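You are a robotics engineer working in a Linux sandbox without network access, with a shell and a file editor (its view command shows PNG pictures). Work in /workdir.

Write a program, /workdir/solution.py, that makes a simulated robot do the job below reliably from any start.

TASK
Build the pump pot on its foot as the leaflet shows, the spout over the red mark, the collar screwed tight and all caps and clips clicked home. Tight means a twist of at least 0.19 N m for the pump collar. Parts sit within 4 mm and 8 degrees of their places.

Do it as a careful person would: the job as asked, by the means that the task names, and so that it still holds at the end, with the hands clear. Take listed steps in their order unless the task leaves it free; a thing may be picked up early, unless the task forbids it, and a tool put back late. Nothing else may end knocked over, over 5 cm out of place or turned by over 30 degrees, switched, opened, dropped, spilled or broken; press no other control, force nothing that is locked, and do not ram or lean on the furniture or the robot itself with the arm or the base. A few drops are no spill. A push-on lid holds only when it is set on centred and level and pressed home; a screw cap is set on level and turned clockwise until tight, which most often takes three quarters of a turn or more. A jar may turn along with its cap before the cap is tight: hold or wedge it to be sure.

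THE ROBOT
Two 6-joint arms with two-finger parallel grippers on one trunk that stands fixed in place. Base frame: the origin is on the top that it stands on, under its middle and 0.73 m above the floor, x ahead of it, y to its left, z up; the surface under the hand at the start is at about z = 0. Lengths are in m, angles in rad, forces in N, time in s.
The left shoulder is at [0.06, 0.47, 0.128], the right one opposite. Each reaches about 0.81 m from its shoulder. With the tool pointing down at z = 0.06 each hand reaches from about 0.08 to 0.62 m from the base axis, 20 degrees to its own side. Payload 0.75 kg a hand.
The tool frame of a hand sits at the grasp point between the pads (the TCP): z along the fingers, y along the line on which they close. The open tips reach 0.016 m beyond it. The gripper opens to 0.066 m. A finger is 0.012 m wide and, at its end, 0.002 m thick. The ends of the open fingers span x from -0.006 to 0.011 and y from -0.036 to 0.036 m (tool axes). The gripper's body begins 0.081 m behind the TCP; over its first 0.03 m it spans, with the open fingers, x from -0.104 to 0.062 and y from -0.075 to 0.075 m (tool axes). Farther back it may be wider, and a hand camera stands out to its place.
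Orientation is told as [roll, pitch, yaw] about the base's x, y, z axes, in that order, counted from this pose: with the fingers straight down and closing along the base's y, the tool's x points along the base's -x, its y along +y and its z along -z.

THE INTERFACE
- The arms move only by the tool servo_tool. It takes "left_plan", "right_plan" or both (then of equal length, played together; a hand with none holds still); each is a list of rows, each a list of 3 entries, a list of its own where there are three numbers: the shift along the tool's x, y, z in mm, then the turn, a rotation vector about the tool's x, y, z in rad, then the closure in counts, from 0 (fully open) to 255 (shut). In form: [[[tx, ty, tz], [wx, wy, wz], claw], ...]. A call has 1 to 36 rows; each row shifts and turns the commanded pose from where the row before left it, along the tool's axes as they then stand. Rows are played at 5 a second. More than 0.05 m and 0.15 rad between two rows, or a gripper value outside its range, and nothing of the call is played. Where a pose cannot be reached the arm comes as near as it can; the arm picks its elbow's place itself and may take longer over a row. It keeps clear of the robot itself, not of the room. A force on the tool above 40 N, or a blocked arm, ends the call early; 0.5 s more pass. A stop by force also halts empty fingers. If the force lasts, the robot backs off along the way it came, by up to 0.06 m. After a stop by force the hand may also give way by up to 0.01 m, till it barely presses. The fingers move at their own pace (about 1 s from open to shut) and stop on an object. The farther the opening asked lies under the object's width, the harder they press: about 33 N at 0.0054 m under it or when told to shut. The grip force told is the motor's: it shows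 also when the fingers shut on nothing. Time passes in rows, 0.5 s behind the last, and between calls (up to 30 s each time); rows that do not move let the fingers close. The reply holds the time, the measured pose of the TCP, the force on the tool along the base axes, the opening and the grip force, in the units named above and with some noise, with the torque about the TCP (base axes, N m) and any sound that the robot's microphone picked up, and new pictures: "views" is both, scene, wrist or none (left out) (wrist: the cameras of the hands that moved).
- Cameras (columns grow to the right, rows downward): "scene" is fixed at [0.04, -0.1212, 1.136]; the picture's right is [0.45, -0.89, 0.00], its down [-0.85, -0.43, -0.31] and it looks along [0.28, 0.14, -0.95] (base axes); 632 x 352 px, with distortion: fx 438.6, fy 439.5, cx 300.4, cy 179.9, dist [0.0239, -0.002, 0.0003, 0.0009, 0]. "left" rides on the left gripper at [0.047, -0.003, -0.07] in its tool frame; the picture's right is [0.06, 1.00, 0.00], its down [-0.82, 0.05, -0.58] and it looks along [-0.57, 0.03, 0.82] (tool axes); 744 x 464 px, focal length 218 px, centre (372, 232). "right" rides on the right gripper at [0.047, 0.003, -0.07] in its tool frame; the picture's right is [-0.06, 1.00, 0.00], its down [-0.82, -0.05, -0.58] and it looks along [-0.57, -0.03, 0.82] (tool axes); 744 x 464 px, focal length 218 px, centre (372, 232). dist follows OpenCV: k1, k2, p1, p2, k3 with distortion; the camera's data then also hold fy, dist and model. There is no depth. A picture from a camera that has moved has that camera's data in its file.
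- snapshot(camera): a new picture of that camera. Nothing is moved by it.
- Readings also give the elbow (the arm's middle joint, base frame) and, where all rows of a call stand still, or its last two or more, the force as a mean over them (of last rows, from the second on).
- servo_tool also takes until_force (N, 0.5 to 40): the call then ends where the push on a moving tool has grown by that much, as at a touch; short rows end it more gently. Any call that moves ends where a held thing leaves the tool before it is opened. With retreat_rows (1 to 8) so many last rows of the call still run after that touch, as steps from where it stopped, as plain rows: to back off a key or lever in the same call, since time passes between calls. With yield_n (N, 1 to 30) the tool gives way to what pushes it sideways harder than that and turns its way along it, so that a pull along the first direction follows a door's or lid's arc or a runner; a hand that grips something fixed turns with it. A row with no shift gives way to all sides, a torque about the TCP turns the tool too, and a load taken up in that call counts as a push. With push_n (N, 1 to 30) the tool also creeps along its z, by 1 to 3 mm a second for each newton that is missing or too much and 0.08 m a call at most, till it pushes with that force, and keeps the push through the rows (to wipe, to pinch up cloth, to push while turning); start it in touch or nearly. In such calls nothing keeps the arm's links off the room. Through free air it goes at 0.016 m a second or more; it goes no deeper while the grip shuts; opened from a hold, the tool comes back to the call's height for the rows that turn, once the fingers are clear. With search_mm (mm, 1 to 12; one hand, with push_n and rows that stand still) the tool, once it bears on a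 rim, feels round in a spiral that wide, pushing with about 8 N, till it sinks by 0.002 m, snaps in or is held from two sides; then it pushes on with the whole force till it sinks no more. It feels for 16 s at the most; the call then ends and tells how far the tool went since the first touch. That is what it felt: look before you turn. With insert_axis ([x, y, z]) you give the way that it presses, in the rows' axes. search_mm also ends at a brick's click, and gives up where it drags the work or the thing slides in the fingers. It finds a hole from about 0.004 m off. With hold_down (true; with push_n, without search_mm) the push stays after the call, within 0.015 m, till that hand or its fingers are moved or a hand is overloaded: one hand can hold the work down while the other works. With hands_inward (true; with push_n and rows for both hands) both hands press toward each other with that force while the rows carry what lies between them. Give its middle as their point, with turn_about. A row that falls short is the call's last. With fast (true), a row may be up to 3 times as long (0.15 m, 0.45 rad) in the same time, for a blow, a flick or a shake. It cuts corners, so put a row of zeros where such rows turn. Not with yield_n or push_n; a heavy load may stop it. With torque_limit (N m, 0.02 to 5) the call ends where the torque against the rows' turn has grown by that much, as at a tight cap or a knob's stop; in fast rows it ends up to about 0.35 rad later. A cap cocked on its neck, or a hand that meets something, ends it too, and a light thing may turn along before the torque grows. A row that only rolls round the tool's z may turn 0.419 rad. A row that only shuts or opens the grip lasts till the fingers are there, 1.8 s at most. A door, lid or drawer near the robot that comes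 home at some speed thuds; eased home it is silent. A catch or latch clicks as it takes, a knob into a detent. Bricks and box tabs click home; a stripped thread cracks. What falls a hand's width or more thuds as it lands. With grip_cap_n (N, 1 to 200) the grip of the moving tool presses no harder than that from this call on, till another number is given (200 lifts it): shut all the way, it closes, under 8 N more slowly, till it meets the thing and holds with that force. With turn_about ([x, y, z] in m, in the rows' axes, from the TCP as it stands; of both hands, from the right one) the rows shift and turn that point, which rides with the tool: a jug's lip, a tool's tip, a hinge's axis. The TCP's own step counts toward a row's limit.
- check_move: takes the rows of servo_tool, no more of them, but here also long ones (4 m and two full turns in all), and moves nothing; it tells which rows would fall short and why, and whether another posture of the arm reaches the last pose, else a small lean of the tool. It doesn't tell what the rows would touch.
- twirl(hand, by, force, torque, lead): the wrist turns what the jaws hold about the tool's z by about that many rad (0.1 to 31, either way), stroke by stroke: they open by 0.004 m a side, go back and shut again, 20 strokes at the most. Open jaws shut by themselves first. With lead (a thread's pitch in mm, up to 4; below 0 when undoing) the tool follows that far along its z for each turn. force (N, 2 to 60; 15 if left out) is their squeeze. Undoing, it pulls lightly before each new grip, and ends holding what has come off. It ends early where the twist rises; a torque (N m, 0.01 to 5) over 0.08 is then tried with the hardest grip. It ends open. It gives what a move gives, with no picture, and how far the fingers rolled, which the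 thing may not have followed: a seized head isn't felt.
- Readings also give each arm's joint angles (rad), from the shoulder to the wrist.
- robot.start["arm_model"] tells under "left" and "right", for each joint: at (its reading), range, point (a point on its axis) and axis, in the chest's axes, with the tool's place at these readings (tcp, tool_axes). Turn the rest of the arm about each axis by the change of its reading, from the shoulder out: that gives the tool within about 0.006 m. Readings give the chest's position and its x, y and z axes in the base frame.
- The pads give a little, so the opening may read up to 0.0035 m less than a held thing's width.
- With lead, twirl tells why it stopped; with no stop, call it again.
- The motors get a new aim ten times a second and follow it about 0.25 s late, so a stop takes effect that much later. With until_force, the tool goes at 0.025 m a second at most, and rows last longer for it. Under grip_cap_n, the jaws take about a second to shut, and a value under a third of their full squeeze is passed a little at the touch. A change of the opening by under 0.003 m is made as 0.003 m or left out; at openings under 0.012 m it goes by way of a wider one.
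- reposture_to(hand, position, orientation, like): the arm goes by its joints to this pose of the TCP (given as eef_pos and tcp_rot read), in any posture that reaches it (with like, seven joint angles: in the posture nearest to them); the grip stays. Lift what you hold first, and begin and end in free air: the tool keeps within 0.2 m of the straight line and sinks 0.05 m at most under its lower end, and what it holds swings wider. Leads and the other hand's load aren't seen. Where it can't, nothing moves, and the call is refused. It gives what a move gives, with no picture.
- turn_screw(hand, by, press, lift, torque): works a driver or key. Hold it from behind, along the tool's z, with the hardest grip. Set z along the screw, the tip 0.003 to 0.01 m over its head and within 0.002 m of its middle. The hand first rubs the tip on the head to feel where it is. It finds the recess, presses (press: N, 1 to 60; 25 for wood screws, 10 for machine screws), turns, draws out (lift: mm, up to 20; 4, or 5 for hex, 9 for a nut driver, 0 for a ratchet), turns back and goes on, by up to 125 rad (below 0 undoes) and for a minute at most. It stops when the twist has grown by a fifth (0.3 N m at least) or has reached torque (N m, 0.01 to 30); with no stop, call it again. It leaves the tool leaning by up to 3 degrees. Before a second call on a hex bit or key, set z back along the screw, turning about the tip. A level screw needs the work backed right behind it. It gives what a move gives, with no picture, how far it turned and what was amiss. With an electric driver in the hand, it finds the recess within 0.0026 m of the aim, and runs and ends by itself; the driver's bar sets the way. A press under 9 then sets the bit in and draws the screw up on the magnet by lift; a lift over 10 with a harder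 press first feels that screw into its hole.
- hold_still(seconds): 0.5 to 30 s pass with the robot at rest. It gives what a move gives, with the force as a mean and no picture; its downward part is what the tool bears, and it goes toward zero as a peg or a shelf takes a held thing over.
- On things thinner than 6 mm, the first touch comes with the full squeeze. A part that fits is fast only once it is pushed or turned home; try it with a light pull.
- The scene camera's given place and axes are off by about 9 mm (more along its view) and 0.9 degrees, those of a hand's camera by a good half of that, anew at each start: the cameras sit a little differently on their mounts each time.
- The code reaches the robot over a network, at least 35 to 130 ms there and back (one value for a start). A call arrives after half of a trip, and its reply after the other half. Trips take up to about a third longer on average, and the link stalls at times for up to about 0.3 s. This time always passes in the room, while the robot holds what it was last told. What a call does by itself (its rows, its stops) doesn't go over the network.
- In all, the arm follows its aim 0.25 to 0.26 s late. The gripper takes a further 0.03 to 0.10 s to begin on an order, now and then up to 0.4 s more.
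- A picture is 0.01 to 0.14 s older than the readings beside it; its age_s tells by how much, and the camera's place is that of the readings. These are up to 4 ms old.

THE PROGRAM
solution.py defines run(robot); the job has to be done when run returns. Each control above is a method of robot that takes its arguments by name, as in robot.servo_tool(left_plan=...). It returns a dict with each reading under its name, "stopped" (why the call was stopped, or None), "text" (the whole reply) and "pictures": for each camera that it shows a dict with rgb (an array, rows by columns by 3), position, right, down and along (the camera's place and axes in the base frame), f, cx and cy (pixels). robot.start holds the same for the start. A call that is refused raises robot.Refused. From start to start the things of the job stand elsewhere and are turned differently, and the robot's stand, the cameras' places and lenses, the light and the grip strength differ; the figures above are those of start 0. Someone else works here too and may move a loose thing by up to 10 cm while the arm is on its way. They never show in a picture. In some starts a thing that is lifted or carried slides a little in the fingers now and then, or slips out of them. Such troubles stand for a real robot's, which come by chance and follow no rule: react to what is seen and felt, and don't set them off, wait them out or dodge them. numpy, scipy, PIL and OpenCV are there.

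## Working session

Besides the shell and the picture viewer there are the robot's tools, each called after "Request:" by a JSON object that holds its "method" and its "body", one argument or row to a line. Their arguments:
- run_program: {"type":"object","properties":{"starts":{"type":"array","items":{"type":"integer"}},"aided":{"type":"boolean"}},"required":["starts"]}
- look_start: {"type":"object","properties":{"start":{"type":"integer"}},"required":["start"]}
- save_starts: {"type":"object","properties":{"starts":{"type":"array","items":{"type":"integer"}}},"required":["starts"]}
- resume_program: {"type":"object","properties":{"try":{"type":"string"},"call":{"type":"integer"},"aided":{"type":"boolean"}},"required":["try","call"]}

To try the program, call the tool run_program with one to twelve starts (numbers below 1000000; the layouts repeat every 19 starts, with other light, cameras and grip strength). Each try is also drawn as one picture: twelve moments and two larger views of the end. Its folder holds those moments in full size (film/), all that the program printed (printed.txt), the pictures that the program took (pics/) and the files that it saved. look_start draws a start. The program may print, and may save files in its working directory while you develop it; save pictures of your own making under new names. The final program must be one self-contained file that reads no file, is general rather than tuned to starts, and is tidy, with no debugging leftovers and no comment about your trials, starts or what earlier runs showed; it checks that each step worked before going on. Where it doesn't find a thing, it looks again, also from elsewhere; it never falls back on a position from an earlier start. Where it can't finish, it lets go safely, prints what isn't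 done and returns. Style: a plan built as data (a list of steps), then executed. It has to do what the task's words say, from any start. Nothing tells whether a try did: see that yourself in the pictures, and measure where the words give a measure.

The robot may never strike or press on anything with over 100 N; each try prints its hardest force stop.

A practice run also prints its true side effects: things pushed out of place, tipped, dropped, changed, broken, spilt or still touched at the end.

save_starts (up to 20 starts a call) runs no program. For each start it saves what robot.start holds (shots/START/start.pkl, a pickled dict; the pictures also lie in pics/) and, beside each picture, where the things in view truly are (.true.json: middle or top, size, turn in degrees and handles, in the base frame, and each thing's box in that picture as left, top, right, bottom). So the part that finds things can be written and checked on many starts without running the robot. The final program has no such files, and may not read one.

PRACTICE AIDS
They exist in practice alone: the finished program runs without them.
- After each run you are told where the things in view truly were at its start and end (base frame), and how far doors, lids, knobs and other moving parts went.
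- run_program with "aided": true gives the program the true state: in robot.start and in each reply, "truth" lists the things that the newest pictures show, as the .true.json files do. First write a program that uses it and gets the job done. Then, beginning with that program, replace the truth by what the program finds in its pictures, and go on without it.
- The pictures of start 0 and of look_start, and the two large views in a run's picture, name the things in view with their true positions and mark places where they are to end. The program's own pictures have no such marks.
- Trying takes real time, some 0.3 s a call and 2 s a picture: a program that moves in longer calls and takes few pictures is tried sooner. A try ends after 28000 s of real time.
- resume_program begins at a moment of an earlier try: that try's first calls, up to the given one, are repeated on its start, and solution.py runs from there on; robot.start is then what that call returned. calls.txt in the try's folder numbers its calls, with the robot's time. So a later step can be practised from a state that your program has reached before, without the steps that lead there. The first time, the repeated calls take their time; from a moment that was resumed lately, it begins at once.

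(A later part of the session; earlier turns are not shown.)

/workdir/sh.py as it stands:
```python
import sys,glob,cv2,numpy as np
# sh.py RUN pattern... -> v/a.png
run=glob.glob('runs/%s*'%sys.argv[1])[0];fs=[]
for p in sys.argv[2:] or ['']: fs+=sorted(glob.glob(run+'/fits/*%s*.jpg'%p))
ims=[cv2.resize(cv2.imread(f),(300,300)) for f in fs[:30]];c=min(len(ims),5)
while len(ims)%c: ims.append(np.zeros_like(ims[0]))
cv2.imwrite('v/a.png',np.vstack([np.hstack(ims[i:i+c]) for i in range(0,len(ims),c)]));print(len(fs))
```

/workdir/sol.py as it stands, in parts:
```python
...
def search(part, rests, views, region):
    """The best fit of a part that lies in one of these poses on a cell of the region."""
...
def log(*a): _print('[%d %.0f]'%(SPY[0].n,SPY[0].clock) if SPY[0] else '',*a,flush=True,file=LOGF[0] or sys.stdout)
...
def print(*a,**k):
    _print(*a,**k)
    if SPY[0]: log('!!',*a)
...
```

```bash
cd /workdir; cat runs/030_start3/log.txt | cut -c1-170 | sed -n '/===== 7/,$p' | grep -v "   at " | awk '!(/ hand / && s==$1) {print} {s=(/ hand /)?$1:""}' | head -120
```

```text
[318 406] ===== 7 fit trim band
[318 406] next_move trim band left w3 cost 1.3 pitch 0 stop None
[319 407] jaws left 19.5
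[322 413] fit approach trim band  m0.68 c0.96 n513 moved [-0.1 -0.2  0. ]° [0.8 0.2 0.2]mm mid [257.8 555.5   8.2] tilt 0.2 true [264. 556.   8.] 0 96.0
[329 420] settle [-1.2 -1.5 -1.2] 0.6°
[334 424] settle [ 0.4 -0.3  0.2] 0.3°
[335 425] jaws left 2.4
[340 431] fit take trim band hand m0.62 c0.90 n434 moved [ 0.3  0.1 -1.6]° [ 1.2 -0.2 -0.2]mm mid [250.8 557.2  53.5] tilt 0.8 true [257. 558.  53.] 1 98.0
[343 440] fit sight trim band hand m0.63 c0.90 n436 moved [0.  0.2 0.1]° [-0.  -0.   0.6]mm mid [350.6  60.9 173.1] tilt 1.8 true [355.  62. 173.] 2 -19.0
[343 440] fit sight steel jacket  m0.76 c0.84 n167 moved [ 0.1 -0.1  0. ]° [-1.3  1.   0.1]mm mid [348.2  60.3  85.6] tilt 0.1 true [352.  61.  86.] 180 51.0
[349 445] settle [2.8 2.5 0.3] 1.1°
[355 450] lower 5 [ 1.   0.9 -0.1] F [-0.6 -0.8  2.9]
[357 453] jaws left 10.5
[360 456] fit check_home trim band  m0.79 c0.86 n164 moved [0.6 0.5 0. ]° [-0.5  0.3 -0.5]mm mid [347.8  60.7  51.5] tilt 0.8 true [353.  61.  52.] 0 -23.0
[360 456] fit check_home trim band  m0.81 c0.87 n113 moved [-1.9 -3.9  0. ]° [ 0.7 -0.2 -4.4]mm mid [349.   60.1  47.6] tilt 4.3 true [353.  61.  52.] 0 -23.0
[360 456] == checkpoint 7 TRUE [353.  61.  52.]
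[360 456] ===== 8 fit neck seal
[360 456] next_move neck seal left w3 cost 2.1 pitch 15 stop None
[361 458] jaws left 19.5
[364 462] fit approach neck seal  m0.77 c0.95 n319 moved [-0.1  0.3  0. ]° [0.2 0.5 0.4]mm mid [317.7 -63.9   4.4] tilt 0.3 true [321. -63.   4.] 0 169.0
[368 466] settle [ 1.1  1.2 -1.2] 0.2°
[373 470] settle [-0.7 -0.2 -0.3] 0.2°
[374 471] jaws left 5.4
[379 476] fit take neck seal hand m0.71 c0.93 n335 moved [-0.5  0.6  0.1]° [-0.1 -1.2  0. ]mm mid [315.6 -61.4  35. ] tilt 1.9 true [319. -61.  34.] 2 170.0
[382 483] fit sight neck seal hand m0.69 c0.93 n336 moved [ 0.2  0.3 -0.1]° [ 0.  -0.  -0.2]mm mid [347.7  58.  192.2] tilt 0.5 true [352.  58. 192.] 1 173.0
[382 483] fit sight glass liner  m0.71 c0.78 n284 moved [ 0.2 -0.1  0. ]° [1.7 1.5 0. ]mm mid [348.3  60.9 104.9] tilt 0.2 true [352.  61. 105.] 0 108.0
[387 488] settle [ 0.7 -0.4  0.8] 0.3°
[392 492] lower 5 [0.2 0.1 0.2] F [ 4.1 -6.5  2.1]
[394 494] jaws left 13.5
[397 497] fit check_home neck seal  m0.82 c0.91 n206 moved [-0.5 -0.1 -0. ]° [-1.4  0.3  0.3]mm mid [347.   61.4 155.3] tilt 0.5 true [351.  61. 154.] 0 172.0
[397 497] fit check_home neck seal  m0.81 c0.90 n208 moved [-0.8 -0.2 -0. ]° [-1.4  0.3  0.4]mm mid [347.   61.4 155.4] tilt 0.8 true [351.  61. 154.] 0 172.0
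[397 497] == checkpoint 8 TRUE [351.  61. 154.]
[397 497] ===== 9 fit shoulder
[397 497] next_move shoulder left w56 cost 2.4 pitch 45 stop None
[398 499] jaws left 66.0
[401 503] fit approach shoulder  m0.71 c0.88 n569 moved [0.1 0.3 0.1]° [0.8 0.6 0.3]mm mid [ 259.2 -201.7   41.4] tilt 0.4 true [ 262. -201.   41.] 0 -95.0
[404 506] settle [ 0.5 -0.1  0.3] 0.2°
[409 511] settle [0.9 0.2 0.4] 0.3°
[410 512] jaws left 55.5
[415 517] fit take shoulder hand m0.65 c0.85 n710 moved [-0.2 -0.2 -0.1]° [-0.3  0.1  0.5]mm mid [ 258.2 -200.6   67. ] tilt 1.8 true [ 261. -200.   67.] 2 -95.0
[418 524] fit sight shoulder hand m0.60 c0.91 n672 moved [-0.2  1.2  0.4]° [3.2 0.2 2.1]mm mid [348.5  62.2 232.3] tilt 0.4 true [352.  63. 232.] 0 -92.0
[418 524] fit sight steel jacket  m0.00 c0.00 n0 moved [0. 0. 0.]° [0. 0. 0.]mm mid [350.1  62.   85.5] tilt 0.0 true [353.  61.  86.] 180 51.0
[421 527] settle [-0.6 -0.5  1.7] 0.6°
[424 530] fit sight shoulder hand m0.65 c0.89 n665 moved [ 1.4 -0.2  1.4]° [ 0.7 -0.1 -0.6]mm mid [349.5  61.1 210.6] tilt 1.1 true [354.  61. 211.] 1 -91.0
[424 530] fit sight steel jacket  m0.00 c0.00 n0 moved [0. 0. 0.]° [0. 0. 0.]mm mid [350.1  62.   85.5] tilt 0.0 true [353.  61.  86.] 180 51.0
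[430 536] settle [ 0.3  0.6 -1.6] 0.2°
[433 538] lower 5 [-1.5  0.6 12. ] F [ 4.2 -3.4  4.8]
[436 541] fit sight shoulder hand m0.66 c0.90 n678 moved [1.2 0.2 1.1]° [-0.8  0.1  0.7]mm mid [349.   61.9 205. ] tilt 0.3 true [353.  62. 205.] 0 -89.0
[436 541] fit sight steel jacket  m0.00 c0.00 n0 moved [0. 0. 0.]° [0. 0. 0.]mm mid [350.1  62.   85.5] tilt 0.0 true [353.  61.  86.] 180 51.0
[439 544] settle [-0.2  0.4  1.1] 0.3°
[442 547] lower 5 [ 0.1 -2.3 12.3] F [ 1.  -1.  11.9]
[448 552] settle [-1.   0.5 -0.9] 0.2°
[457 559] lower 5 [ 0.6 -1.6 -0. ] F [ 1.8 -1.6  7.4]
[463 564]   >> heard: snap
[463 564] lower 30 [-0.9 -0.4 -1.3] F [ 0.5  0.4 20.3]
[465 566] jaws left 63.6
[467 569] == checkpoint 9 TRUE [353.  61. 181.]
[467 569] ===== 10 fit riser tube
[467 569] next_move riser tube right w8 cost 4.3 pitch 75 stop [299.6 -69.4]
[470 579] jaws right 24.6
[473 585] fit approach riser tube  m0.64 c0.82 n279 moved [-0.1  0.  -1. ]° [-0.2  0.5 -0.3]mm mid [ 459.1 -163.2   14. ] tilt 80.8 true [ 462. -164.   15.] 81 148.0
[477 589] settle [ 0.   0.2 -2.3] 0.2°
[481 592] settle [-0.2 -0.3  1.2] 0.1°
[482 594] jaws right 6.6
[487 598] fit take riser tube hand m0.53 c0.50 n173 moved [ 0.2 -0.3 -0.3]° [-1.3 -0.4  0.1]mm mid [ 449.6 -154.1   47.6] tilt 82.2 true [ 452. -155.   48.] 82 147.0
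[490 606] fit put_down riser tube hand m0.56 c0.48 n178 moved [-0.   0.7  0.1]° [-0.  -0.1 -0. ]mm mid [249.3 -29.3  55. ] tilt 82.2 true [254. -30.  55.] 82 -128.0
[493 610] lower 2 [ 1.9 -0.1 10. ] F [-1.9 -4.6  0.2]
[495 611] jaws right 14.4
[498 615] fit put_down riser tube  m0.62 c0.72 n225 moved [0.  0.  4.1]° [ 2.7 -0.3 -0.1]mm mid [255.6 -27.2  13.5] tilt 80.7 true [261. -27.  14.] 81 -124.0
[498 615] next_move riser tube left w47 cost 2.5 pitch 45 stop None
[503 626] jaws left 63.6
[508 638] fit approach riser tube  m0.71 c0.77 n245 moved [0.2 0.2 0.2]° [ 0.7 -0.5  0.3]mm mid [256.3 -27.7  13.8] tilt 80.5 true [261. -27.  14.] 81 -124.0
[513 643] settle [ 1.1 -0.5 -0.4] 0.4°
[517 646] settle [-0.1 -0.   1.7] 0.2°
[518 648] jaws left 45.0
[523 654] fit take riser tube hand m0.76 c0.78 n315 moved [ 0.1  0.5 -0. ]° [ 0.9  0.  -0.1]mm mid [258.1 -24.6  53.2] tilt 80.2 true [263. -24.  53.] 80 -124.0
[528 666] fit sight riser tube hand m0.79 c0.79 n314 moved [ 0. -0. -0.]° [ 0.1 -0.   0. ]mm mid [348.1  60.8 306.8] tilt 0.6 true [352.  61. 306.] 1 44.0
[528 666] fit sight shoulder  m0.00 c0.00 n0 moved [ 0.  0. -0.]° [0. 0. 0.]mm mid [350.1  62.  182.1] tilt 0.0 true [353.  61. 181.] 0 -88.0
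[532 670] settle [-0.4 -0.2  1.2] 0.4°
[535 673] fit sight riser tube hand m0.81 c0.76 n313 moved [ 0.  0. -0.]° [ 0.  0. -0.]mm mid [348.8  61.8 253.8] tilt 0.2 true [353.  62. 253.] 0 44.0
[535 673] fit sight shoulder  m0.67 c0.77 n64 moved [ 0.  -0.4  0. ]° [-1.7 -0.6 -0.5]mm mid [348.4  61.4 181.6] tilt 0.4 true [353.  61. 181.] 0 -88.0
[538 676] settle [-0.4 -0.   0.3] 0.1°
[572 705] lower 5 [-1.   0.6 -3.8] F [-0.6  0.4  1.5]
[574 712] jaws left 48.3
[577 715] fit check_home riser tube  m0.00 c0.00 n0 moved [0. 0. 0.]° [0. 0. 0.]mm mid [348.7  61.4 118.5] tilt 0.0 true [336.  74. 153.] 13 32.0
[577 715] fit check_home riser tube  m0.00 c0.00 n0 moved [0. 0. 0.]° [0. 0. 0.]mm mid [348.7  61.4 118.5] tilt 0.0 true [336.  74. 153.] 13 32.0
[580 722] fit check_home riser tube  m0.20 c0.77 n110 moved [ 0.1 -0.1 -0. ]° [-0.1 -0.3  0.1]mm mid [348.6  61.1 118.6] tilt 0.2 true [383.  60. 180.] 16 -105.0
[580 722] fit check_home riser tube  m0.23 c0.46 n141 moved [-3.7 -8.1 -0. ]° [-1.9  0.8 -0.7]mm mid [346.8  62.2 117.8] tilt 8.9 true [383.  60. 180.] 16 -105.0
[583 726] fit check_home riser tube  m0.18 c0.68 n165 moved [ 0.  -0.3  0. ]° [-0.9 -0.3 -0.1]mm mid [347.8  61.1 118.4] tilt 0.3 true [339.  87. 262.] 9 -74.0
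[583 726] fit check_home riser tube  m0.22 c0.58 n164 moved [-6.2 -7.5 -0. ]° [ -0.3  -0.5 -10.6]mm mid [348.4  60.9 107.9] tilt 9.7 true [339.  87. 262.] 9 -74.0
[583 726] == checkpoint 10 TRUE [339.  87. 262.]
[583 726] ===== 11 fit spout
[583 726] next_move spout right w53 cost 3.1 pitch 45 stop [198.7 -62.5]
[588 739] jaws right 66.0
[591 744] fit approach spout  m0.85 c0.87 n116 moved [ 0.8 -0.6 -0.5]° [0.2 0.2 0. ]mm mid [ 346.7 -327.1    6.9] tilt 88.4 true [ 349. -326.    7.] 90 -180.0
[595 748] settle [ 0.   0.4 -0.8] 0.5°
[599 751] settle [ 0.5  0.8 -0.1] 0.3°
[600 753] jaws right 52.8
[605 758] fit take spout hand m0.85 c0.91 n170 moved [ 1.7 -2.3  0.5]° [-0.1  0.   0. ]mm mid [ 344.4 -329.9   52.7] tilt 86.6 true [ 347. -329.   53.] 90 64.0
[608 767] fit put_down spout hand m0.82 c0.82 n168 moved [ 0.1 -0.2  0.1]° [-0.  0. -0.]mm mid [200.9 -60.9  53.3] tilt 1.3 true [205. -60.  53.] 3 -162.0
[616 774] lower 2 [ 1.1 -0.2  1.7] F [-1.2  0.   6.1]
[618 776] jaws right 60.9
[621 780] fit put_down spout  m0.86 c0.87 n116 moved [ 0.5 -0.9  2.3]° [0.8 1.3 0.8]mm mid [200.2 -62.3  10. ] tilt 1.0 true [203. -61.  10.] 0 -161.0
[621 780] next_move spout left w13 cost 1.4 pitch 15 stop None
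[624 788] jaws left 53.1
[626 794]   >> stopped in row 26 (left hand): the force on the tool passed its limit at 42 N (the readings are from after the stop); the commanded pose is now the measure
[626 794] !! fit spout: the left arm was stopped: stopped in row 26 (left hand): the force on the tool passed its limit at 42 N (the readings are from after the stop); th
[626 794] next_move spout left w13 cost 1.4 pitch 15 stop None
[627 795] jaws left 52.5
[629 797]   >> stopped in row 5 (left hand): the force on the tool passed its limit at 42 N (the readings are from after the stop); the commanded pose is now the measured
[629 797] !! fit spout: the left arm was stopped: stopped in row 5 (left hand): the force on the tool passed its limit at 42 N (the readings are from after the stop); the
[629 797] next_move spout left w13 cost 1.4 pitch 15 stop None
[630 798] jaws left 52.5
[633 801] fit approach spout  m0.06 c0.06 n98 moved [-0.   0.   0.1]° [ 3.  -6.3  0. ]mm mid [203.2 -68.6  10.1] tilt 1.0 true [204. -64.  10.] 1 -161.0
[633 801] !! fit spout: the spout is not where it was
[642 819] find spout m0.57 c0.71 [200.2 -61.6  10. ] tilt 0 [0.204, -0.061, 0.01]
[642 819] next_move spout left w13 cost 1.4 pitch 15 stop None
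[645 826] jaws left 52.5
[648 829] fit approach spout  m0.11 c0.08 n111 moved [-0.   0.  -4.2]° [ 2.2  0.6 -0. ]mm mid [202.4 -61.   10. ] tilt 0.4 true [206. -66.  10.] 0 -160.0
[648 829] !! fit spout: the spout is not where it was
```

View /workdir/runs/030_start3/film.png

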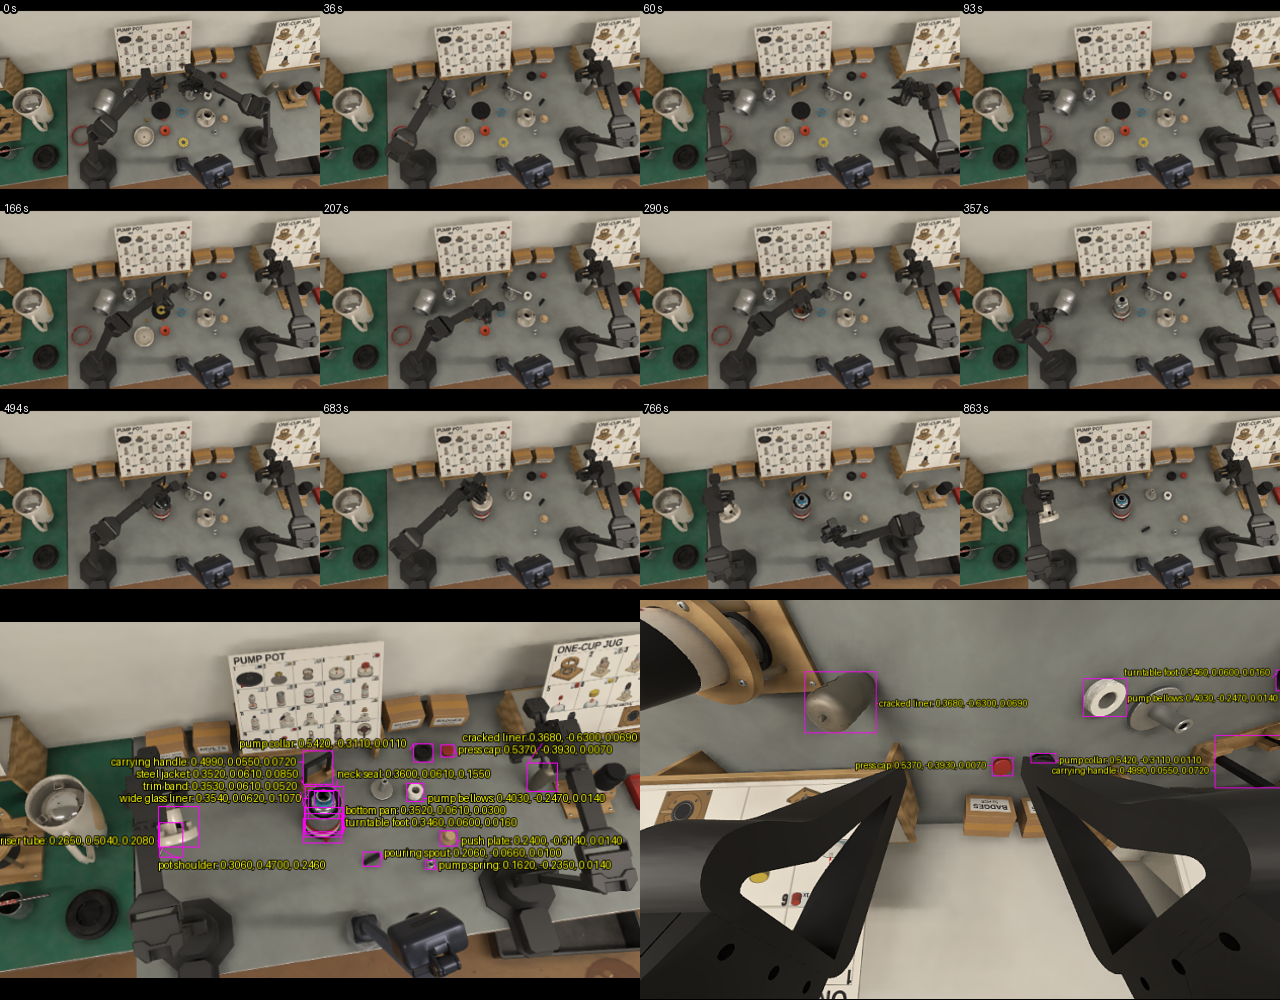

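```bash
cd /workdir; cat runs/030_start3/log.txt | cut -c1-170 | sed -n '/^\[556 /,/^\[575 /p'; echo; cat runs/030_start1/log.txt | cut -c1-170 | sed -n '/===== 7/,/===== 13/p' | grep -v "   at " | awk '!(/ hand / && s==$1) {print} {s=(/ hand /)?$1:""}' | grep -v "settle"
```

```text
[556 691]    at [ 0.6 -0.5 33.3] 0.2° F [ 1.6 -1.4  2.4] w45.0
[557 692]    at [-1.2 -1.4 29.6] 0.2° F [ 0.5 -0.8  1.9] w45.0
[558 693]    at [-0.8 -1.2 26.8] 0.2° F [ 0.1 -1.7  2.9] w45.0
[559 694]    at [-0.4 -1.5 25.1] 0.2° F [ 0.5 -1.2  2.3] w45.0
[560 695]    at [-0.3 -1.2 23.2] 0.3° F [-0.2 -1.5  3.2] w45.0
[561 696]    at [ 0.3 -1.8 22.7] 0.4° F [-0.1 -0.7  2.4] w45.0
[562 697]    at [-1.7  0.7 15.4] 0.4° F [-1.3  0.8 -0.1] w45.0
[563 697]    at [-0.1 -0.9 11.8] 0.3° F [-0.1 -2.1  2.8] w45.0
[564 698]    at [ 0.5 -1.  10.7] 0.3° F [-0.7 -1.9  3.3] w45.0
[565 699]    at [ 0.4 -0.9  8.9] 0.2° F [ 1.2 -1.   2.7] w45.0
[566 700]    at [ 0.5 -0.9  7.8] 0.3° F [ 0.6 -0.9  2.7] w45.0
[567 701]    at [ 0.3 -1.2  6.6] 0.4° F [ 0.6 -1.   3.2] w45.0
[568 702]    at [ 0.4 -1.   5.4] 0.4° F [-0.4 -1.7  2.5] w45.0
[569 702]    at [ 0.7 -0.6  3. ] 0.3° F [ 0.9 -1.1  3.1] w45.0
[570 703]    at [ 0.4 -0.3  1.4] 0.3° F [0.8 0.3 2.3] w45.0
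[571 704]    at [ 0.1 -0.7  1.2] 0.3° F [ 1.  -0.7  2.3] w45.0
[572 705]    at [-1.   0.6 -3.8] 0.2° F [-0.6  0.4  1.5] w45.0
[572 705] lower 5 [-1.   0.6 -3.8] F [-0.6  0.4  1.5]
[574 712] jaws left 48.3
[577 715] fit check_home riser tube  m0.00 c0.00 n0 moved [0. 0. 0.]° [0. 0. 0.]mm mid [348.7  61.4 118.5] tilt 0.0 true [336.  74. 153.] 13 32.0
[577 715] fit check_home riser tube  m0.00 c0.00 n0 moved [0. 0. 0.]° [0. 0. 0.]mm mid [348.7  61.4 118.5] tilt 0.0 true [336.  74. 153.] 13 32.0
[580 722] fit check_home riser tube  m0.20 c0.77 n110 moved [ 0.1 -0.1 -0. ]° [-0.1 -0.3  0.1]mm mid [348.6  61.1 118.6] tilt 0.2 true [383.  60. 180.] 16 -105.0
[580 722] fit check_home riser tube  m0.23 c0.46 n141 moved [-3.7 -8.1 -0. ]° [-1.9  0.8 -0.7]mm mid [346.8  62.2 117.8] tilt 8.9 true [383.  60. 180.] 16 -105.0
[583 726] fit check_home riser tube  m0.18 c0.68 n165 moved [ 0.  -0.3  0. ]° [-0.9 -0.3 -0.1]mm mid [347.8  61.1 118.4] tilt 0.3 true [339.  87. 262.] 9 -74.0
[583 726] fit check_home riser tube  m0.22 c0.58 n164 moved [-6.2 -7.5 -0. ]° [ -0.3  -0.5 -10.6]mm mid [348.4  60.9 107.9] tilt 9.7 true [339.  87. 262.] 9 -74.0
[583 726] == checkpoint 10 TRUE [339.  87. 262.]
[583 726] ===== 11 fit spout
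[583 726] next_move spout right w53 cost 3.1 pitch 45 stop [198.7 -62.5]
[588 739] jaws right 66.0
[591 744] fit approach spout  m0.85 c0.87 n116 moved [ 0.8 -0.6 -0.5]° [0.2 0.2 0. ]mm mid [ 346.7 -327.1    6.9] tilt 88.4 true [ 349. -326.    7.] 90 -180.0
[595 748] settle [ 0.   0.4 -0.8] 0.5°
[599 751] settle [ 0.5  0.8 -0.1] 0.3°
[600 753] jaws right 52.8
[605 758] fit take spout hand m0.85 c0.91 n170 moved [ 1.7 -2.3  0.5]° [-0.1  0.   0. ]mm mid [ 344.4 -329.9   52.7] tilt 86.6 true [ 347. -329.   53.] 90 64.0
[605 758] fit take spout hand m0.86 c0.91 n166 moved [ 2.1 -2.4  0.8]° [-0.1  0.1  0. ]mm mid [ 344.4 -329.9   52.7] tilt 86.5 true [ 347. -329.   53.] 90 64.0
[608 767] fit put_down spout hand m0.82 c0.82 n168 moved [ 0.1 -0.2  0.1]° [-0.  0. -0.]mm mid [200.9 -60.9  53.3] tilt 1.3 true [205. -60.  53.] 3 -162.0
[608 767] fit put_down spout hand m0.82 c0.82 n168 moved [ 0.1 -0.2  0.1]° [-0.  0. -0.]mm mid [200.9 -60.9  53.3] tilt 1.3 true [205. -60.  53.] 3 -162.0
[611 770]    at [ 2.1  0.9 10.1] 0.8° F [-0.7  0.   2.1] w52.8
[612 771]    at [2.  0.6 9.3] 0.5° F [-1.2  2.   2.1] w52.8
[613 772]    at [1.9 0.3 7.3] 0.6° F [-0.4  1.3  2.2] w52.8
[614 773]    at [1.3 0.5 4.6] 0.3° F [-0.3  1.3  1.5] w52.8
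[615 774]    at [ 0.9 -0.4  2. ] 0.3° F [0.  0.8 2.4] w52.8
[616 774]    at [ 1.1 -0.2  1.7] 0.2° F [-1.2  0.   6.1] w52.8
[616 774] lower 2 [ 1.1 -0.2  1.7] F [-1.2  0.   6.1]
[618 776] jaws right 60.9
[621 780] fit put_down spout  m0.86 c0.87 n116 moved [ 0.5 -0.9  2.3]° [0.8 1.3 0.8]mm mid [200.2 -62.3  10. ] tilt 1.0 true [203. -61.  10.] 0 -161.0
[621 780] next_move spout left w13 cost 1.4 pitch 15 stop None
[624 788] jaws left 53.1
[626 794]   >> stopped in row 26 (left hand): the force on the tool passed its limit at 42 N (the readings are from after the stop); the commanded pose is now the measure
[626 794] !! fit spout: the left arm was stopped: stopped in row 26 (left hand): the force on the tool passed its limit at 42 N (the readings are from after the stop); th
[626 794] next_move spout left w13 cost 1.4 pitch 15 stop None
[627 795] jaws left 52.5
[629 797]   >> stopped in row 5 (left hand): the force on the tool passed its limit at 42 N (the readings are from after the stop); the commanded pose is now the measured
[629 797] !! fit spout: the left arm was stopped: stopped in row 5 (left hand): the force on the tool passed its limit at 42 N (the readings are from after the stop); the
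[629 797] next_move spout left w13 cost 1.4 pitch 15 stop None
[630 798] jaws left 52.5
[633 801] fit approach spout  m0.06 c0.06 n98 moved [-0.   0.   0.1]° [ 3.  -6.3  0. ]mm mid [203.2 -68.6  10.1] tilt 1.0 true [204. -64.  10.] 1 -161.0
[633 801] !! fit spout: the spout is not where it was
[642 819] find spout m0.57 c0.71 [200.2 -61.6  10. ] tilt 0 [0.204, -0.061, 0.01]
[642 819] next_move spout left w13 cost 1.4 pitch 15 stop None
[645 826] jaws left 52.5
[648 829] fit approach spout  m0.11 c0.08 n111 moved [-0.   0.  -4.2]° [ 2.2  0.6 -0. ]mm mid [202.4 -61.   10. ] tilt 0.4 true [206. -66.  10.] 0 -160.0
[648 829] !! fit spout: the spout is not where it was
[657 844] find spout m0.58 c0.64 [202.1 -67.3  10.3] tilt 0 [0.206, -0.066, 0.01]
[657 844] next_move spout left w13 cost 1.4 pitch 15 stop None
[660 853] jaws left 52.5
[663 857] fit approach spout  m0.24 c0.07 n111 moved [ 0.1 -0.2 -9. ]° [ 0.7  1.  -0. ]mm mid [202.8 -66.3  10.3] tilt 0.5 true [206. -66.  10.] 0 -160.0
[663 857] !! fit spout: the spout is not where it was
[663 857] !! GAVE UP 11 fit spout

[312 385] ===== 7 fit trim band
[312 385] next_move trim band left w3 cost 1.2 pitch 0 stop None
[313 386] jaws left 18.9
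[320 403] fit approach trim band  m0.64 c0.97 n549 moved [ 0.3 -0.2 -0. ]° [0.  0.5 0.2]mm mid [221.3 514.7   8.2] tilt 0.3 true [220. 516.   8.] 0 157.0
[332 414] jaws left 2.8
[337 419] fit take trim band hand m0.25 c0.35 n487 moved [ 0.9 -0.5 -1.5]° [-1.2 -0.7  0.1]mm mid [220.8 517.5  57.4] tilt 1.8 true [221. 521.  58.] 32 157.0
[343 426] jaws left 10.9
[345 428] !! fit trim band: the trim band did not come up with the hand
[356 451] find trim band m0.77 c0.98 [225.3 515.3   7.7] tilt 0 [0.223, 0.516, 0.008]
[356 451] next_move trim band left w3 cost 1.2 pitch 0 stop None
[357 452] jaws left 18.9
[360 459] fit approach trim band  m0.63 c0.96 n519 moved [ 0.2 -0.6 -0.1]° [-0.3  0.1  0.1]mm mid [224.9 515.4   7.8] tilt 0.4 true [223. 516.   8.] 0 159.0
[369 468] jaws left 2.5
[374 473] fit take trim band hand m0.41 c0.59 n476 moved [ 0.1 -2.9 -0.4]° [-0.3  1.   0.5]mm mid [225.1 516.7  52.7] tilt 3.4 true [224. 518.  50.] 21 157.0
[377 481] fit sight trim band hand m0.44 c0.66 n481 moved [ 0.3 -1.8  0.3]° [0.2 0.2 0.4]mm mid [328.1  70.6 174.4] tilt 3.4 true [323.  71. 173.] 19 136.0
[377 481] fit sight steel jacket  m0.62 c0.61 n168 moved [ 0.2  0.9 -0. ]° [ 0.2  0.4 -0.1]mm mid [322.4  67.9  85.4] tilt 0.9 true [318.  68.  86.] 180 174.0
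[380 484] fit sight trim band hand m0.45 c0.67 n496 moved [ 0.   0.1 -0.6]° [-0.5  0.1  0.1]mm mid [327.3  72.5 172. ] tilt 2.0 true [322.  73. 172.] 17 137.0
[380 484] fit sight steel jacket  m0.76 c0.80 n133 moved [-0.3 -0.2  0. ]° [-0.3 -0.4  0.3]mm mid [321.1  67.8  85.8] tilt 0.4 true [317.  69.  87.] 179 173.0
[389 493] lower 5 [ 0.7  1.6 -2.3] F [ 1.9 -0.7  3.4]
[391 494] jaws left 10.5
[394 498] fit check_home trim band  m0.81 c0.75 n62 moved [ 0.   0.1 -0. ]° [ 2.   0.6 -0.3]mm mid [323.3  68.   51.7] tilt 0.1 true [318.  67.  52.] 0 133.0
[394 498] fit check_home trim band  m0.78 c0.74 n47 moved [-0.8 -1.   0. ]° [ 1.5 -0.4 -5.6]mm mid [322.8  67.   46.4] tilt 1.3 true [318.  67.  52.] 0 133.0
[394 498] == checkpoint 7 TRUE [318.  67.  52.]
[394 498] ===== 8 fit neck seal
[394 498] next_move neck seal left w3 cost 2.0 pitch 15 stop None
[395 499] jaws left 19.6
[398 505] fit approach neck seal  m0.78 c0.94 n297 moved [-0.4  0.4  0. ]° [ 0.8 -0.5  0.6]mm mid [170.8 -98.6   4.6] tilt 0.5 true [166. -97.   4.] 0 -69.0
[410 515] jaws left 6.0
[415 520] fit take neck seal hand m0.70 c0.93 n333 moved [ 0.   0.5 -0.2]° [ 0.2 -1.1 -0.4]mm mid [168.2 -95.6  41. ] tilt 1.3 true [163. -94.  40.] 1 -68.0
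[418 525] fit sight neck seal hand m0.67 c0.94 n333 moved [-0.1  0.4 -0. ]° [ 0.  -0.1 -0.1]mm mid [321.4  64.4 197.2] tilt 0.3 true [317.  65. 197.] 1 -43.0
[418 525] fit sight glass liner  m0.74 c0.81 n299 moved [-0.1  0.3  0. ]° [ 0.9  0.  -0.9]mm mid [322.6  66.7 104. ] tilt 0.3 true [318.  67. 105.] 0 158.0
[428 533] lower 5 [-0.1 -0.8 -0.5] F [ 1.9 -3.2  5.9]
[430 534] jaws left 13.9
[433 537] fit check_home neck seal  m0.82 c0.87 n197 moved [-0.2 -0.   0. ]° [0.7 0.8 0.5]mm mid [323.   67.5 155.5] tilt 0.2 true [319.  67. 154.] 0 -44.0
[433 537] fit check_home neck seal  m0.82 c0.87 n198 moved [-0.5 -0.1  0. ]° [0.7 0.8 0.6]mm mid [323.   67.5 155.6] tilt 0.5 true [319.  67. 154.] 0 -44.0
[433 537] == checkpoint 8 TRUE [319.  67. 154.]
[433 537] ===== 9 fit shoulder
[433 537] next_move shoulder right w56 cost 2.4 pitch 45 stop None
[436 542] jaws right 65.9
[439 549] fit approach shoulder  m0.72 c0.88 n769 moved [ 0.   0.1 -0.1]° [0.4 0.6 0.3]mm mid [ 235.2 -376.    41.4] tilt 0.1 true [ 229. -375.   41.] 0 137.0
[447 557] jaws right 56.1
[452 562] fit take shoulder hand m0.62 c0.85 n826 moved [ 0.5 -0.1  0.2]° [ 0.3 -0.2 -0.5]mm mid [ 235.2 -375.9   90.4] tilt 0.3 true [ 229. -376.   90.] 0 137.0
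[457 572] fit sight shoulder hand m0.66 c0.87 n830 moved [-0.2 -0.4 -0.3]° [-0.  -0.4  0.2]mm mid [321.2  69.8 223. ] tilt 1.8 true [317.  71. 223.] 2 -81.0
[457 572] fit sight steel jacket  m0.00 c0.00 n0 moved [0. 0. 0.]° [0. 0. 0.]mm mid [321.9  67.3  85.5] tilt 0.0 true [318.  67.  86.] 180 173.0
[464 579] fit sight shoulder hand m0.64 c0.88 n895 moved [-0.3 -0.6 -0.1]° [ 0.1 -0.   0.4]mm mid [322.   67.5 203.8] tilt 0.9 true [318.  68. 204.] 1 -81.0
[464 579] fit sight steel jacket  m0.00 c0.00 n0 moved [0. 0. 0.]° [0. 0. 0.]mm mid [321.9  67.3  85.5] tilt 0.0 true [318.  67.  86.] 180 173.0
[477 589] lower 5 [ 1.6  0.5 11.2] F [1.2 3.  7.2]
[480 592] fit sight shoulder hand m0.67 c0.87 n846 moved [ 0.1 -0.1 -0.1]° [-0.1 -0.   0.4]mm mid [323.1  66.3 204.8] tilt 0.4 true [319.  67. 206.] 1 -81.0
[480 592] fit sight steel jacket  m0.00 c0.00 n0 moved [0. 0. 0.]° [0. 0. 0.]mm mid [321.9  67.3  85.5] tilt 0.0 true [319.  67.  86.] 180 173.0
[494 603] lower 5 [ 1.   0.6 -0.7] F [-0.5  0.5  7.6]
[501 609]   >> heard: snap
[501 609] lower 30 [-0.3 -1.6 -1.9] F [-1.3 -0.2 21.2]
[503 611] jaws right 64.0
[505 613] == checkpoint 9 TRUE [318.  67. 181.]
[505 613] ===== 10 fit riser tube
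[505 613] next_move riser tube right w47 cost 3.3 pitch 60 stop None
[506 614] jaws right 64.0
[511 624] fit approach riser tube  m0.75 c0.75 n212 moved [ 0.3 -0.1  0.1]° [0.3 0.7 0.4]mm mid [484.9 -88.6  14.2] tilt 81.9 true [480. -88.  17.] 83 -19.0
[521 632] jaws right 44.9
[526 637] fit take riser tube hand m0.84 c0.77 n223 moved [-0.4 -1.2 -0.3]° [ 0.  -0.6 -1. ]mm mid [478.9 -96.8  50.5] tilt 81.6 true [474. -96.  51.] 82 -18.0
[531 648] fit sight riser tube hand m0.84 c0.85 n225 moved [ 0.  -0.1  0. ]° [-0.2 -0.1  0.1]mm mid [322.3  69.6 301.9] tilt 0.6 true [318.  70. 302.] 1 140.0
[531 648] fit sight shoulder  m0.78 c0.96 n490 moved [-0.2  0.   0.7]° [-0.7 -1.  -0.2]mm mid [321.1  66.3 181.9] tilt 0.2 true [318.  67. 181.] 0 -80.0
[537 655] fit sight riser tube hand m0.84 c0.92 n223 moved [-0.   0.1 -0. ]° [-0.  0.  0.]mm mid [322.3  65.4 252.5] tilt 0.4 true [318.  66. 253.] 0 141.0
[537 655] fit sight shoulder  m0.75 c0.96 n494 moved [ 0.  -0.   0.1]° [ 0.4  0.2 -0.7]mm mid [321.5  66.4 181.4] tilt 0.0 true [318.  67. 181.] 0 -80.0
[573 683] lower 5 [ 1.5  1.4 -1.1] F [-1.  -0.2  0.9]
[575 685] jaws right 52.9
[578 688] fit check_home riser tube  m0.91 c0.70 n42 moved [-0.3  0.3  0. ]° [-0.1 -0.4  0.7]mm mid [321.5  66.  119.2] tilt 0.4 true [318.  67. 119.] 0 146.0
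[578 688] fit check_home riser tube  m0.94 c0.69 n42 moved [-0.4  0.3  0. ]° [-1.1 -1.5  2.4]mm mid [320.4  64.9 120.9] tilt 0.5 true [318.  67. 119.] 0 146.0
[578 688] == checkpoint 10 TRUE [318.  67. 119.]
[578 688] ===== 11 fit spout
[578 688] next_move spout right w53 cost 2.9 pitch 38 stop [204.8 -14.3]
[579 690] jaws right 65.9
[582 696] fit approach spout  m0.87 c0.62 n109 moved [-0.1 -0.1  0.4]° [0.4 0.1 0.2]mm mid [ 74.7 -73.5   7.1] tilt 89.5 true [ 70. -72.   7.] 90 136.0
[591 704] jaws right 52.9
[596 709] fit take spout hand m0.85 c0.78 n168 moved [-0.5 -0.7 -0.3]° [ 0.1  0.1 -0.4]mm mid [ 74.9 -75.5  52. ] tilt 90.7 true [ 70. -74.  51.] 90 60.0
[599 716] fit put_down spout hand m0.85 c0.87 n170 moved [-1.1  0.  -0.5]° [ 0.2  0.  -0.3]mm mid [204.6 -15.   47.6] tilt 1.5 true [201. -14.  48.] 1 144.0
[604 721] lower 2 [ 0.2 -0.2  1.2] F [-0.5  1.2  7.1]
[606 723] jaws right 60.9
[609 726] fit put_down spout  m0.77 c0.88 n116 moved [0.1 0.3 0.5]° [ 0.7 -0.1 -0.4]mm mid [205.2 -14.9   8.8] tilt 0.3 true [201. -14.  10.] 0 144.0
[609 726] next_move spout left w13 cost 1.4 pitch 0 stop None
[614 738] jaws left 30.0
[617 745] fit approach spout  m0.82 c0.84 n92 moved [-0.1 -0.1 -0.2]° [-0.2 -0.6  0.4]mm mid [205.1 -15.5   9.2] tilt 0.2 true [201. -14.  10.] 0 144.0
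[624 751] jaws left 12.9
[629 755] fit take spout hand m0.83 c0.89 n136 moved [-0.3 -1.1 -0.2]° [ 0.8  0.6 -1. ]mm mid [204.5 -12.9  52.9] tilt 1.1 true [200. -12.  53.] 0 144.0
[632 763] fit sight spout hand m0.85 c0.87 n136 moved [-0.5  2.3 -0.3]° [-0.3  0.  -0.5]mm mid [263.1  54.6 198.4] tilt 2.5 true [258.  55. 199.] 1 -80.0
[632 763] fit sight shoulder  m0.75 c0.73 n116 moved [ 0.  -0.2  0.1]° [ 2.2 -0.1 -1.6]mm mid [323.7  66.3 180.5] tilt 0.2 true [319.  67. 181.] 0 -80.0
[641 770] lower 5 [-0.9 -1.6  8.8] F [-0.3 -2.6 11.2]
[644 773] fit sight spout hand m0.86 c0.87 n140 moved [ 0.4  0.7 -0.2]° [ 0.  -0.  -0.4]mm mid [267.5  56.5 198.7] tilt 1.0 true [262.  57. 198.] 2 -80.0
[644 773] fit sight shoulder  m0.76 c0.67 n151 moved [-0.1  0.7 -1.2]° [ 0.   0.4 -0.9]mm mid [323.9  66.7 181.2] tilt 0.7 true [319.  67. 181.] 0 -80.0
[652 779] lower 5 [ 0.3 -0.1  9.8] F [-1.6  1.2  5.9]
[663 788] lower 5 [-0.6 -1.8  1.2] F [ 0.1 -3.9 13.4]
[666 790]   >> heard: snap
[666 790] lower 27 [-2.9 -1.4 -0.5] F [-1.5 -3.3 16.1]
[668 792] jaws left 20.9
[670 795] == checkpoint 11 TRUE [264.  57. 173.]
[670 795] ===== 12 fit bellows
[670 795] next_move bellows right w49 cost 2.7 pitch 30 stop None
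[673 801] jaws right 65.0
[676 806] fit approach bellows  m0.84 c0.85 n217 moved [-0.1  0.3 -0. ]° [ 0.6 -0.   0.3]mm mid [ 418.6 -241.8   14.2] tilt 0.4 true [ 413. -241.   14.] 0 139.0
[686 815] jaws right 48.0
[691 820] fit take bellows hand m0.80 c0.36 n309 moved [-0.  -0.1  0. ]° [ 0.1 -0.1  0.1]mm mid [ 416.5 -242.4   57.9] tilt 0.9 true [ 411. -242.   58.] 1 139.0
[694 829] fit sight bellows hand m0.83 c0.25 n309 moved [-0. -0.  0.]° [ 0.  -0.   0.1]mm mid [324.7  67.4 250.3] tilt 0.7 true [320.  68. 251.] 1 -137.0
[694 829] fit sight shoulder  m0.70 c0.94 n411 moved [-0.5  0.3  1. ]° [ 0.4 -0.4 -1.2]mm mid [323.9  66.2 180.9] tilt 0.6 true [320.  67. 181.] 0 -80.0
[704 837] lower 5 [0.3 0.2 0. ] F [5.7 9.4 4.3]
[706 839] jaws right 56.0
[709 842] fit check_home bellows  m0.86 c0.70 n124 moved [-0.2  0.1  0. ]° [ 0.1  0.3 -0.8]mm mid [323.8  66.2 199. ] tilt 0.3 true [319.  66. 200.] 0 -138.0
[709 842] fit check_home bellows  m0.86 c0.70 n124 moved [-0.2  0.1  0. ]° [ 0.2  0.6 -1. ]mm mid [323.9  66.4 198.8] tilt 0.2 true [319.  66. 200.] 0 -138.0
[709 842] == checkpoint 12 TRUE [319.  66. 200.]
[709 842] ===== 13 fit spring
```

```bash
cd /workdir; cat runs/030_start1/log.txt | cut -c1-170 | sed -n '/===== 13/,$p' | grep -v "   at " | awk '!(/ hand / && s==$1) {print} {s=(/ hand /)?$1:""}' | head -70
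```

```text
[709 842] ===== 13 fit spring
[709 842] next_move spring right w22 cost 2.2 pitch 30 stop None
[710 843] jaws right 37.9
[713 848] fit approach spring  m0.64 c0.90 n140 moved [0.6 0.3 0. ]° [ 1.1 -1.3 -0.4]mm mid [372.9 -57.7  12.8] tilt 0.8 true [368. -56.  14.] 0 47.0
[717 851] settle [0.6 0.1 2.2] 0.3°
[722 855] settle [-0.1  0.4  0.5] 0.4°
[723 856] jaws right 20.4
[728 861] fit take spring hand m0.69 c0.91 n171 moved [ 1.1 -1.1 -0.3]° [-2.2  0.1  3. ]mm mid [370.8 -57.   49.5] tilt 0.8 true [366. -59.  52.] 2 46.0
[731 869] fit sight spring hand m0.71 c0.91 n171 moved [ 0.5 -2.4 -0.1]° [-0.1  0.1  1.6]mm mid [325.6  67.3 252.3] tilt 3.1 true [319.  65. 256.] 1 12.0
[731 869] fit sight shoulder  m0.66 c0.96 n508 moved [ 0.2 -0.3  0.1]° [-0.2  0.  -1. ]mm mid [323.4  65.8 181.1] tilt 0.4 true [319.  67. 181.] 0 -80.0
[736 874] settle [0.9 3.5 1.4] 0.7°
[739 877] fit sight spring hand m0.78 c0.90 n166 moved [-0.4 -3.4  0.1]° [ 0.1 -0.3  1.1]mm mid [325.   68.9 239.9] tilt 3.7 true [318.  66. 244.] 4 13.0
[739 877] fit sight shoulder  m0.67 c0.96 n551 moved [-0.4  0.2 -0.2]° [-0.   0.2 -1.2]mm mid [323.6  66.1 180.9] tilt 0.4 true [319.  67. 181.] 0 -80.0
[739 877] !! fit spring: the right arm cannot reach that far
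[742 885] fit put_down spring hand m0.74 c0.89 n163 moved [ 1.2 -1.  -0.3]° [-0.5  0.3  1.4]mm mid [191.8  24.7  57.9] tilt 2.5 true [187.  20.  63.] 7 58.0
[745 888] lower 2 [ 2.8 -2.6 15.7] F [-1.5 -5.5  0.1]
[747 889] jaws right 27.9
[750 892] fit put_down spring  m0.05 c0.90 n129 moved [-0.  0.  0.]° [ 0.5 -2.1 -0. ]mm mid [191.2  20.2  13.5] tilt 0.0 true [173.  -9.  11.] 90 -25.0
[750 892] next_move spring left w22 cost 1.3 pitch 15 stop None
[753 898] jaws left 37.8
[756 904] fit approach spring  m0.16 c0.91 n158 moved [-0.   0.1  0. ]° [-5.  -5.4  0. ]mm mid [185.8  16.9  13.5] tilt 0.1 true [173.  -9.  11.] 90 -25.0
[756 904] !! fit spring: the spring is not where it was
[765 920] find spring m0.64 c0.94 [177.9  -9.6  11. ] tilt 90 [0.173, -0.009, 0.011]
[765 920] next_move spring right w22 cost 4.4 pitch 45 stop None
[768 925] jaws right 37.9
[773 938] fit approach spring  m0.52 c0.91 n148 moved [-0.5  0.2  3.8]° [-1.5 -0.9 -0.5]mm mid [176.3 -10.5  10.5] tilt 89.5 true [173.  -9.  11.] 90 -25.0
[777 942] settle [ 0.1 -0.2  2.1] 0.5°
[782 946] settle [0.3 0.5 1.2] 0.5°
[783 948] jaws right 20.0
[788 955] fit take spring hand m0.53 c0.90 n178 moved [ 1.4  3.1 -0.6]° [-0.9 -0.4  2.8]mm mid [178.5 -11.9  49. ] tilt 91.3 true [174. -11.  51.] 89 -18.0
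[793 967] fit sight spring hand m0.71 c0.86 n169 moved [-0.8  1.   0.5]° [-0.  -0.3 -0.2]mm mid [319.3  69.7 253.5] tilt 1.4 true [312.  64. 257.] 1 -136.0
[793 967] fit sight shoulder  m0.69 c0.95 n343 moved [-0.3  0.2  1. ]° [-0.5 -0.8 -1.1]mm mid [323.  65. 181.] tilt 0.4 true [319.  67. 181.] 0 -80.0
[798 971] settle [-0.3 -1.2 -3.6] 0.7°
[800 973] fit sight spring hand m0.71 c0.86 n168 moved [-0.4  0.3  0.2]° [ 0.3 -0.  -0.5]mm mid [323.3  64.5 243. ] tilt 0.6 true [316.  59. 246.] 2 -136.0
[800 973] fit sight shoulder  m0.64 c0.94 n415 moved [-0.7  0.3 -1.1]° [ 0.7  1.2 -1.3]mm mid [323.5  66.  180.8] tilt 0.8 true [319.  67. 181.] 0 -80.0
[803 976] settle [ 0.  -0.6 -0.6] 0.1°
[809 980] lower 5 [-0.5  1.2  9.4] F [0.8 1.  8.2]
[812 983] fit sight spring hand m0.71 c0.87 n168 moved [ 0.  -0.1 -0. ]° [-0.1  0.   0.2]mm mid [323.1  65.5 241.9] tilt 0.1 true [316.  60. 245.] 3 -137.0
[812 983] fit sight shoulder  m0.66 c0.95 n419 moved [-0.6  0.3 -0.1]° [ 0.4  0.6 -1.3]mm mid [323.7  66.1 180.8] tilt 0.7 true [319.  67. 181.] 0 -80.0
[816 987] settle [ 0.1 -0.5  1. ] 0.3°
[822 991] lower 5 [0.2 2.5 9.3] F [ 0.8  0.4 10.7]
[827 995] settle [-0.  -0.3  0.7] 0.1°
[834 1001] lower 5 [-0.   0.5  9.5] F [-0.9 -1.3  6.1]
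[840 1006] settle [ 0.2 -0.7 -2.4] 0.4°
[844 1008] lower 5 [0.7 1.3 9.7] F [2.6 5.5 5.9]
[849 1012] settle [-0.3  0.3 -1.7] 0.2°
[855 1017] lower 5 [-0.7 -1.5  9.4] F [1.3 4.9 2.2]
[861 1022] settle [ 0.3 -0.3  3. ] 0.4°
[866 1026] lower 5 [-0.3  2.7  9.4] F [ 0.5  3.7 12.3]
[869 1028] fit sight spring hand m0.74 c0.86 n168 moved [ 0.2  0.1 -0.1]° [ 0.2  0.1 -0.3]mm mid [322.5  65.7 241.4] tilt 0.3 true [315.  60. 244.] 3 -137.0
[869 1028] fit sight shoulder  m0.65 c0.95 n424 moved [-0.6  0.4  0.1]° [-0.   1.4 -1.1]mm mid [323.5  67.1 181. ] tilt 0.8 true [319.  68. 181.] 0 -80.0
[872 1031] settle [-0.5 -0.4  0.6] 0.1°
[880 1037] lower 5 [1.5 0.9 9.3] F [ 2.3  3.2 14.1]
[882 1039] settle [ 0.5 -0.4 -0. ] 0.4°
[888 1044] lower 5 [1.2 1.6 9.3] F [ 1.4  2.3 10.9]
[892 1047] settle [-0.3 -0.  -0.8] 0.1°
[903 1055] lower 5 [1.  2.2 9.8] F [1.6 5.1 2.6]
[907 1059] settle [-0.6 -0.3 -0.8] 0.2°
[912 1063] lower 5 [-0.8  1.4  9.3] F [0.3 1.6 3.6]
[917 1066] settle [-0.5  0.2 -1.6] 0.2°
[922 1070] lower 5 [-0.3 -0.7  9.5] F [3.3 7.7 6.2]
[925 1073] fit sight spring hand m0.73 c0.91 n170 moved [-0.6  1.6  0.4]° [-1.6 -0.3 -0.3]mm mid [324.2  66.4 247.3] tilt 1.3 true [317.  61. 249.] 3 -137.0
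[925 1073] fit sight shoulder  m0.63 c0.95 n388 moved [-0.6  0.3 -0.1]° [ 0.6  1.3 -1.4]mm mid [323.8  67.9 180.7] tilt 0.6 true [319.  69. 181.] 0 -80.0
[929 1077] settle [-0.3  0.4  0. ] 0.4°
[933 1080] lower 5 [-0.7 -0.2 11. ] F [ 1.1 -0.6  5.2]
[937 1083] settle [ 0.4 -0.2  0.8] 0.2°
[942 1087] lower 5 [ 0.1  0.7 10.7] F [ 1.2  1.9 12. ]
[948 1092] settle [ 0.5 -0.7 -1.3] 0.2°
[953 1095] lower 5 [-1.4 -0.6 10.7] F [0.4 2.2 4. ]
[955 1097] !! fit spring: the spring does not go into its place
```

```bash
cd /workdir; cat > t2.py <<'E'
import re,glob,numpy as np
rows=[]
for f in glob.glob('runs/030*/log.txt'):
    prev=None
    for l in open(f):
        m=re.search(r'   at \[(.*?)\] (.*?)° F \[(.*?)\]',l)
        if m:
            p=np.array(re.findall(r'-?\d+\.?\d*',m[1]),float);F=np.array(re.findall(r'-?\d+\.?\d*',m[3]),float)
            if prev is not None: rows.append((prev[2]-p[2],*F,p[2]))
            prev=p
        elif 'heard' not in l: prev=None
r=np.array(rows);print(len(r))
for a,b in((-9,0),(0,.3),(.3,.6),(.6,1),(1,1.5),(1.5,2.5),(2.5,4),(4,20)):
    s=r[(r[:,0]>=a)&(r[:,0]<b)];print(a,b,len(s),np.percentile(s[:,3],[0,10,25,50,75,90,97,100]).round(1))
E
python t2.py; grep -h "] jaws" runs/030*/log.txt | awk '$5<8{print $5}' | tr '\n' ' '; python sh.py 030_start1 spring
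```

```text
550
-9 0 33 [-0.7  0.4  1.4  2.4  5.8  7.7  9.5 13. ]
0 0.3 102 [-0.6  1.8  3.7  8.  10.7 13.4 15.6 18.6]
0.3 0.6 63 [-0.1  1.7  2.4  5.7  8.6 11.3 13.9 19.8]
0.6 1 45 [-0.7  0.6  2.   3.6  9.6 13.1 18.8 21.2]
1 1.5 61 [-0.9  1.2  1.9  2.5  5.4  8.  13.8 16.1]
1.5 2.5 121 [-0.9  0.3  1.1  2.   2.7  4.4  7.8 11.4]
2.5 4 82 [-1.1  0.3  1.1  1.9  2.7  3.8  6.   7.3]
4 20 43 [-1.9  0.2  0.8  1.5  2.6  3.9  7.   7.3]
3.2 2.9 2.6 2.6 2.6 3.2 2.9 2.8 2.5 6.0 3.0 3.3 2.4 5.4 6.6 3.1 3.2 43
```

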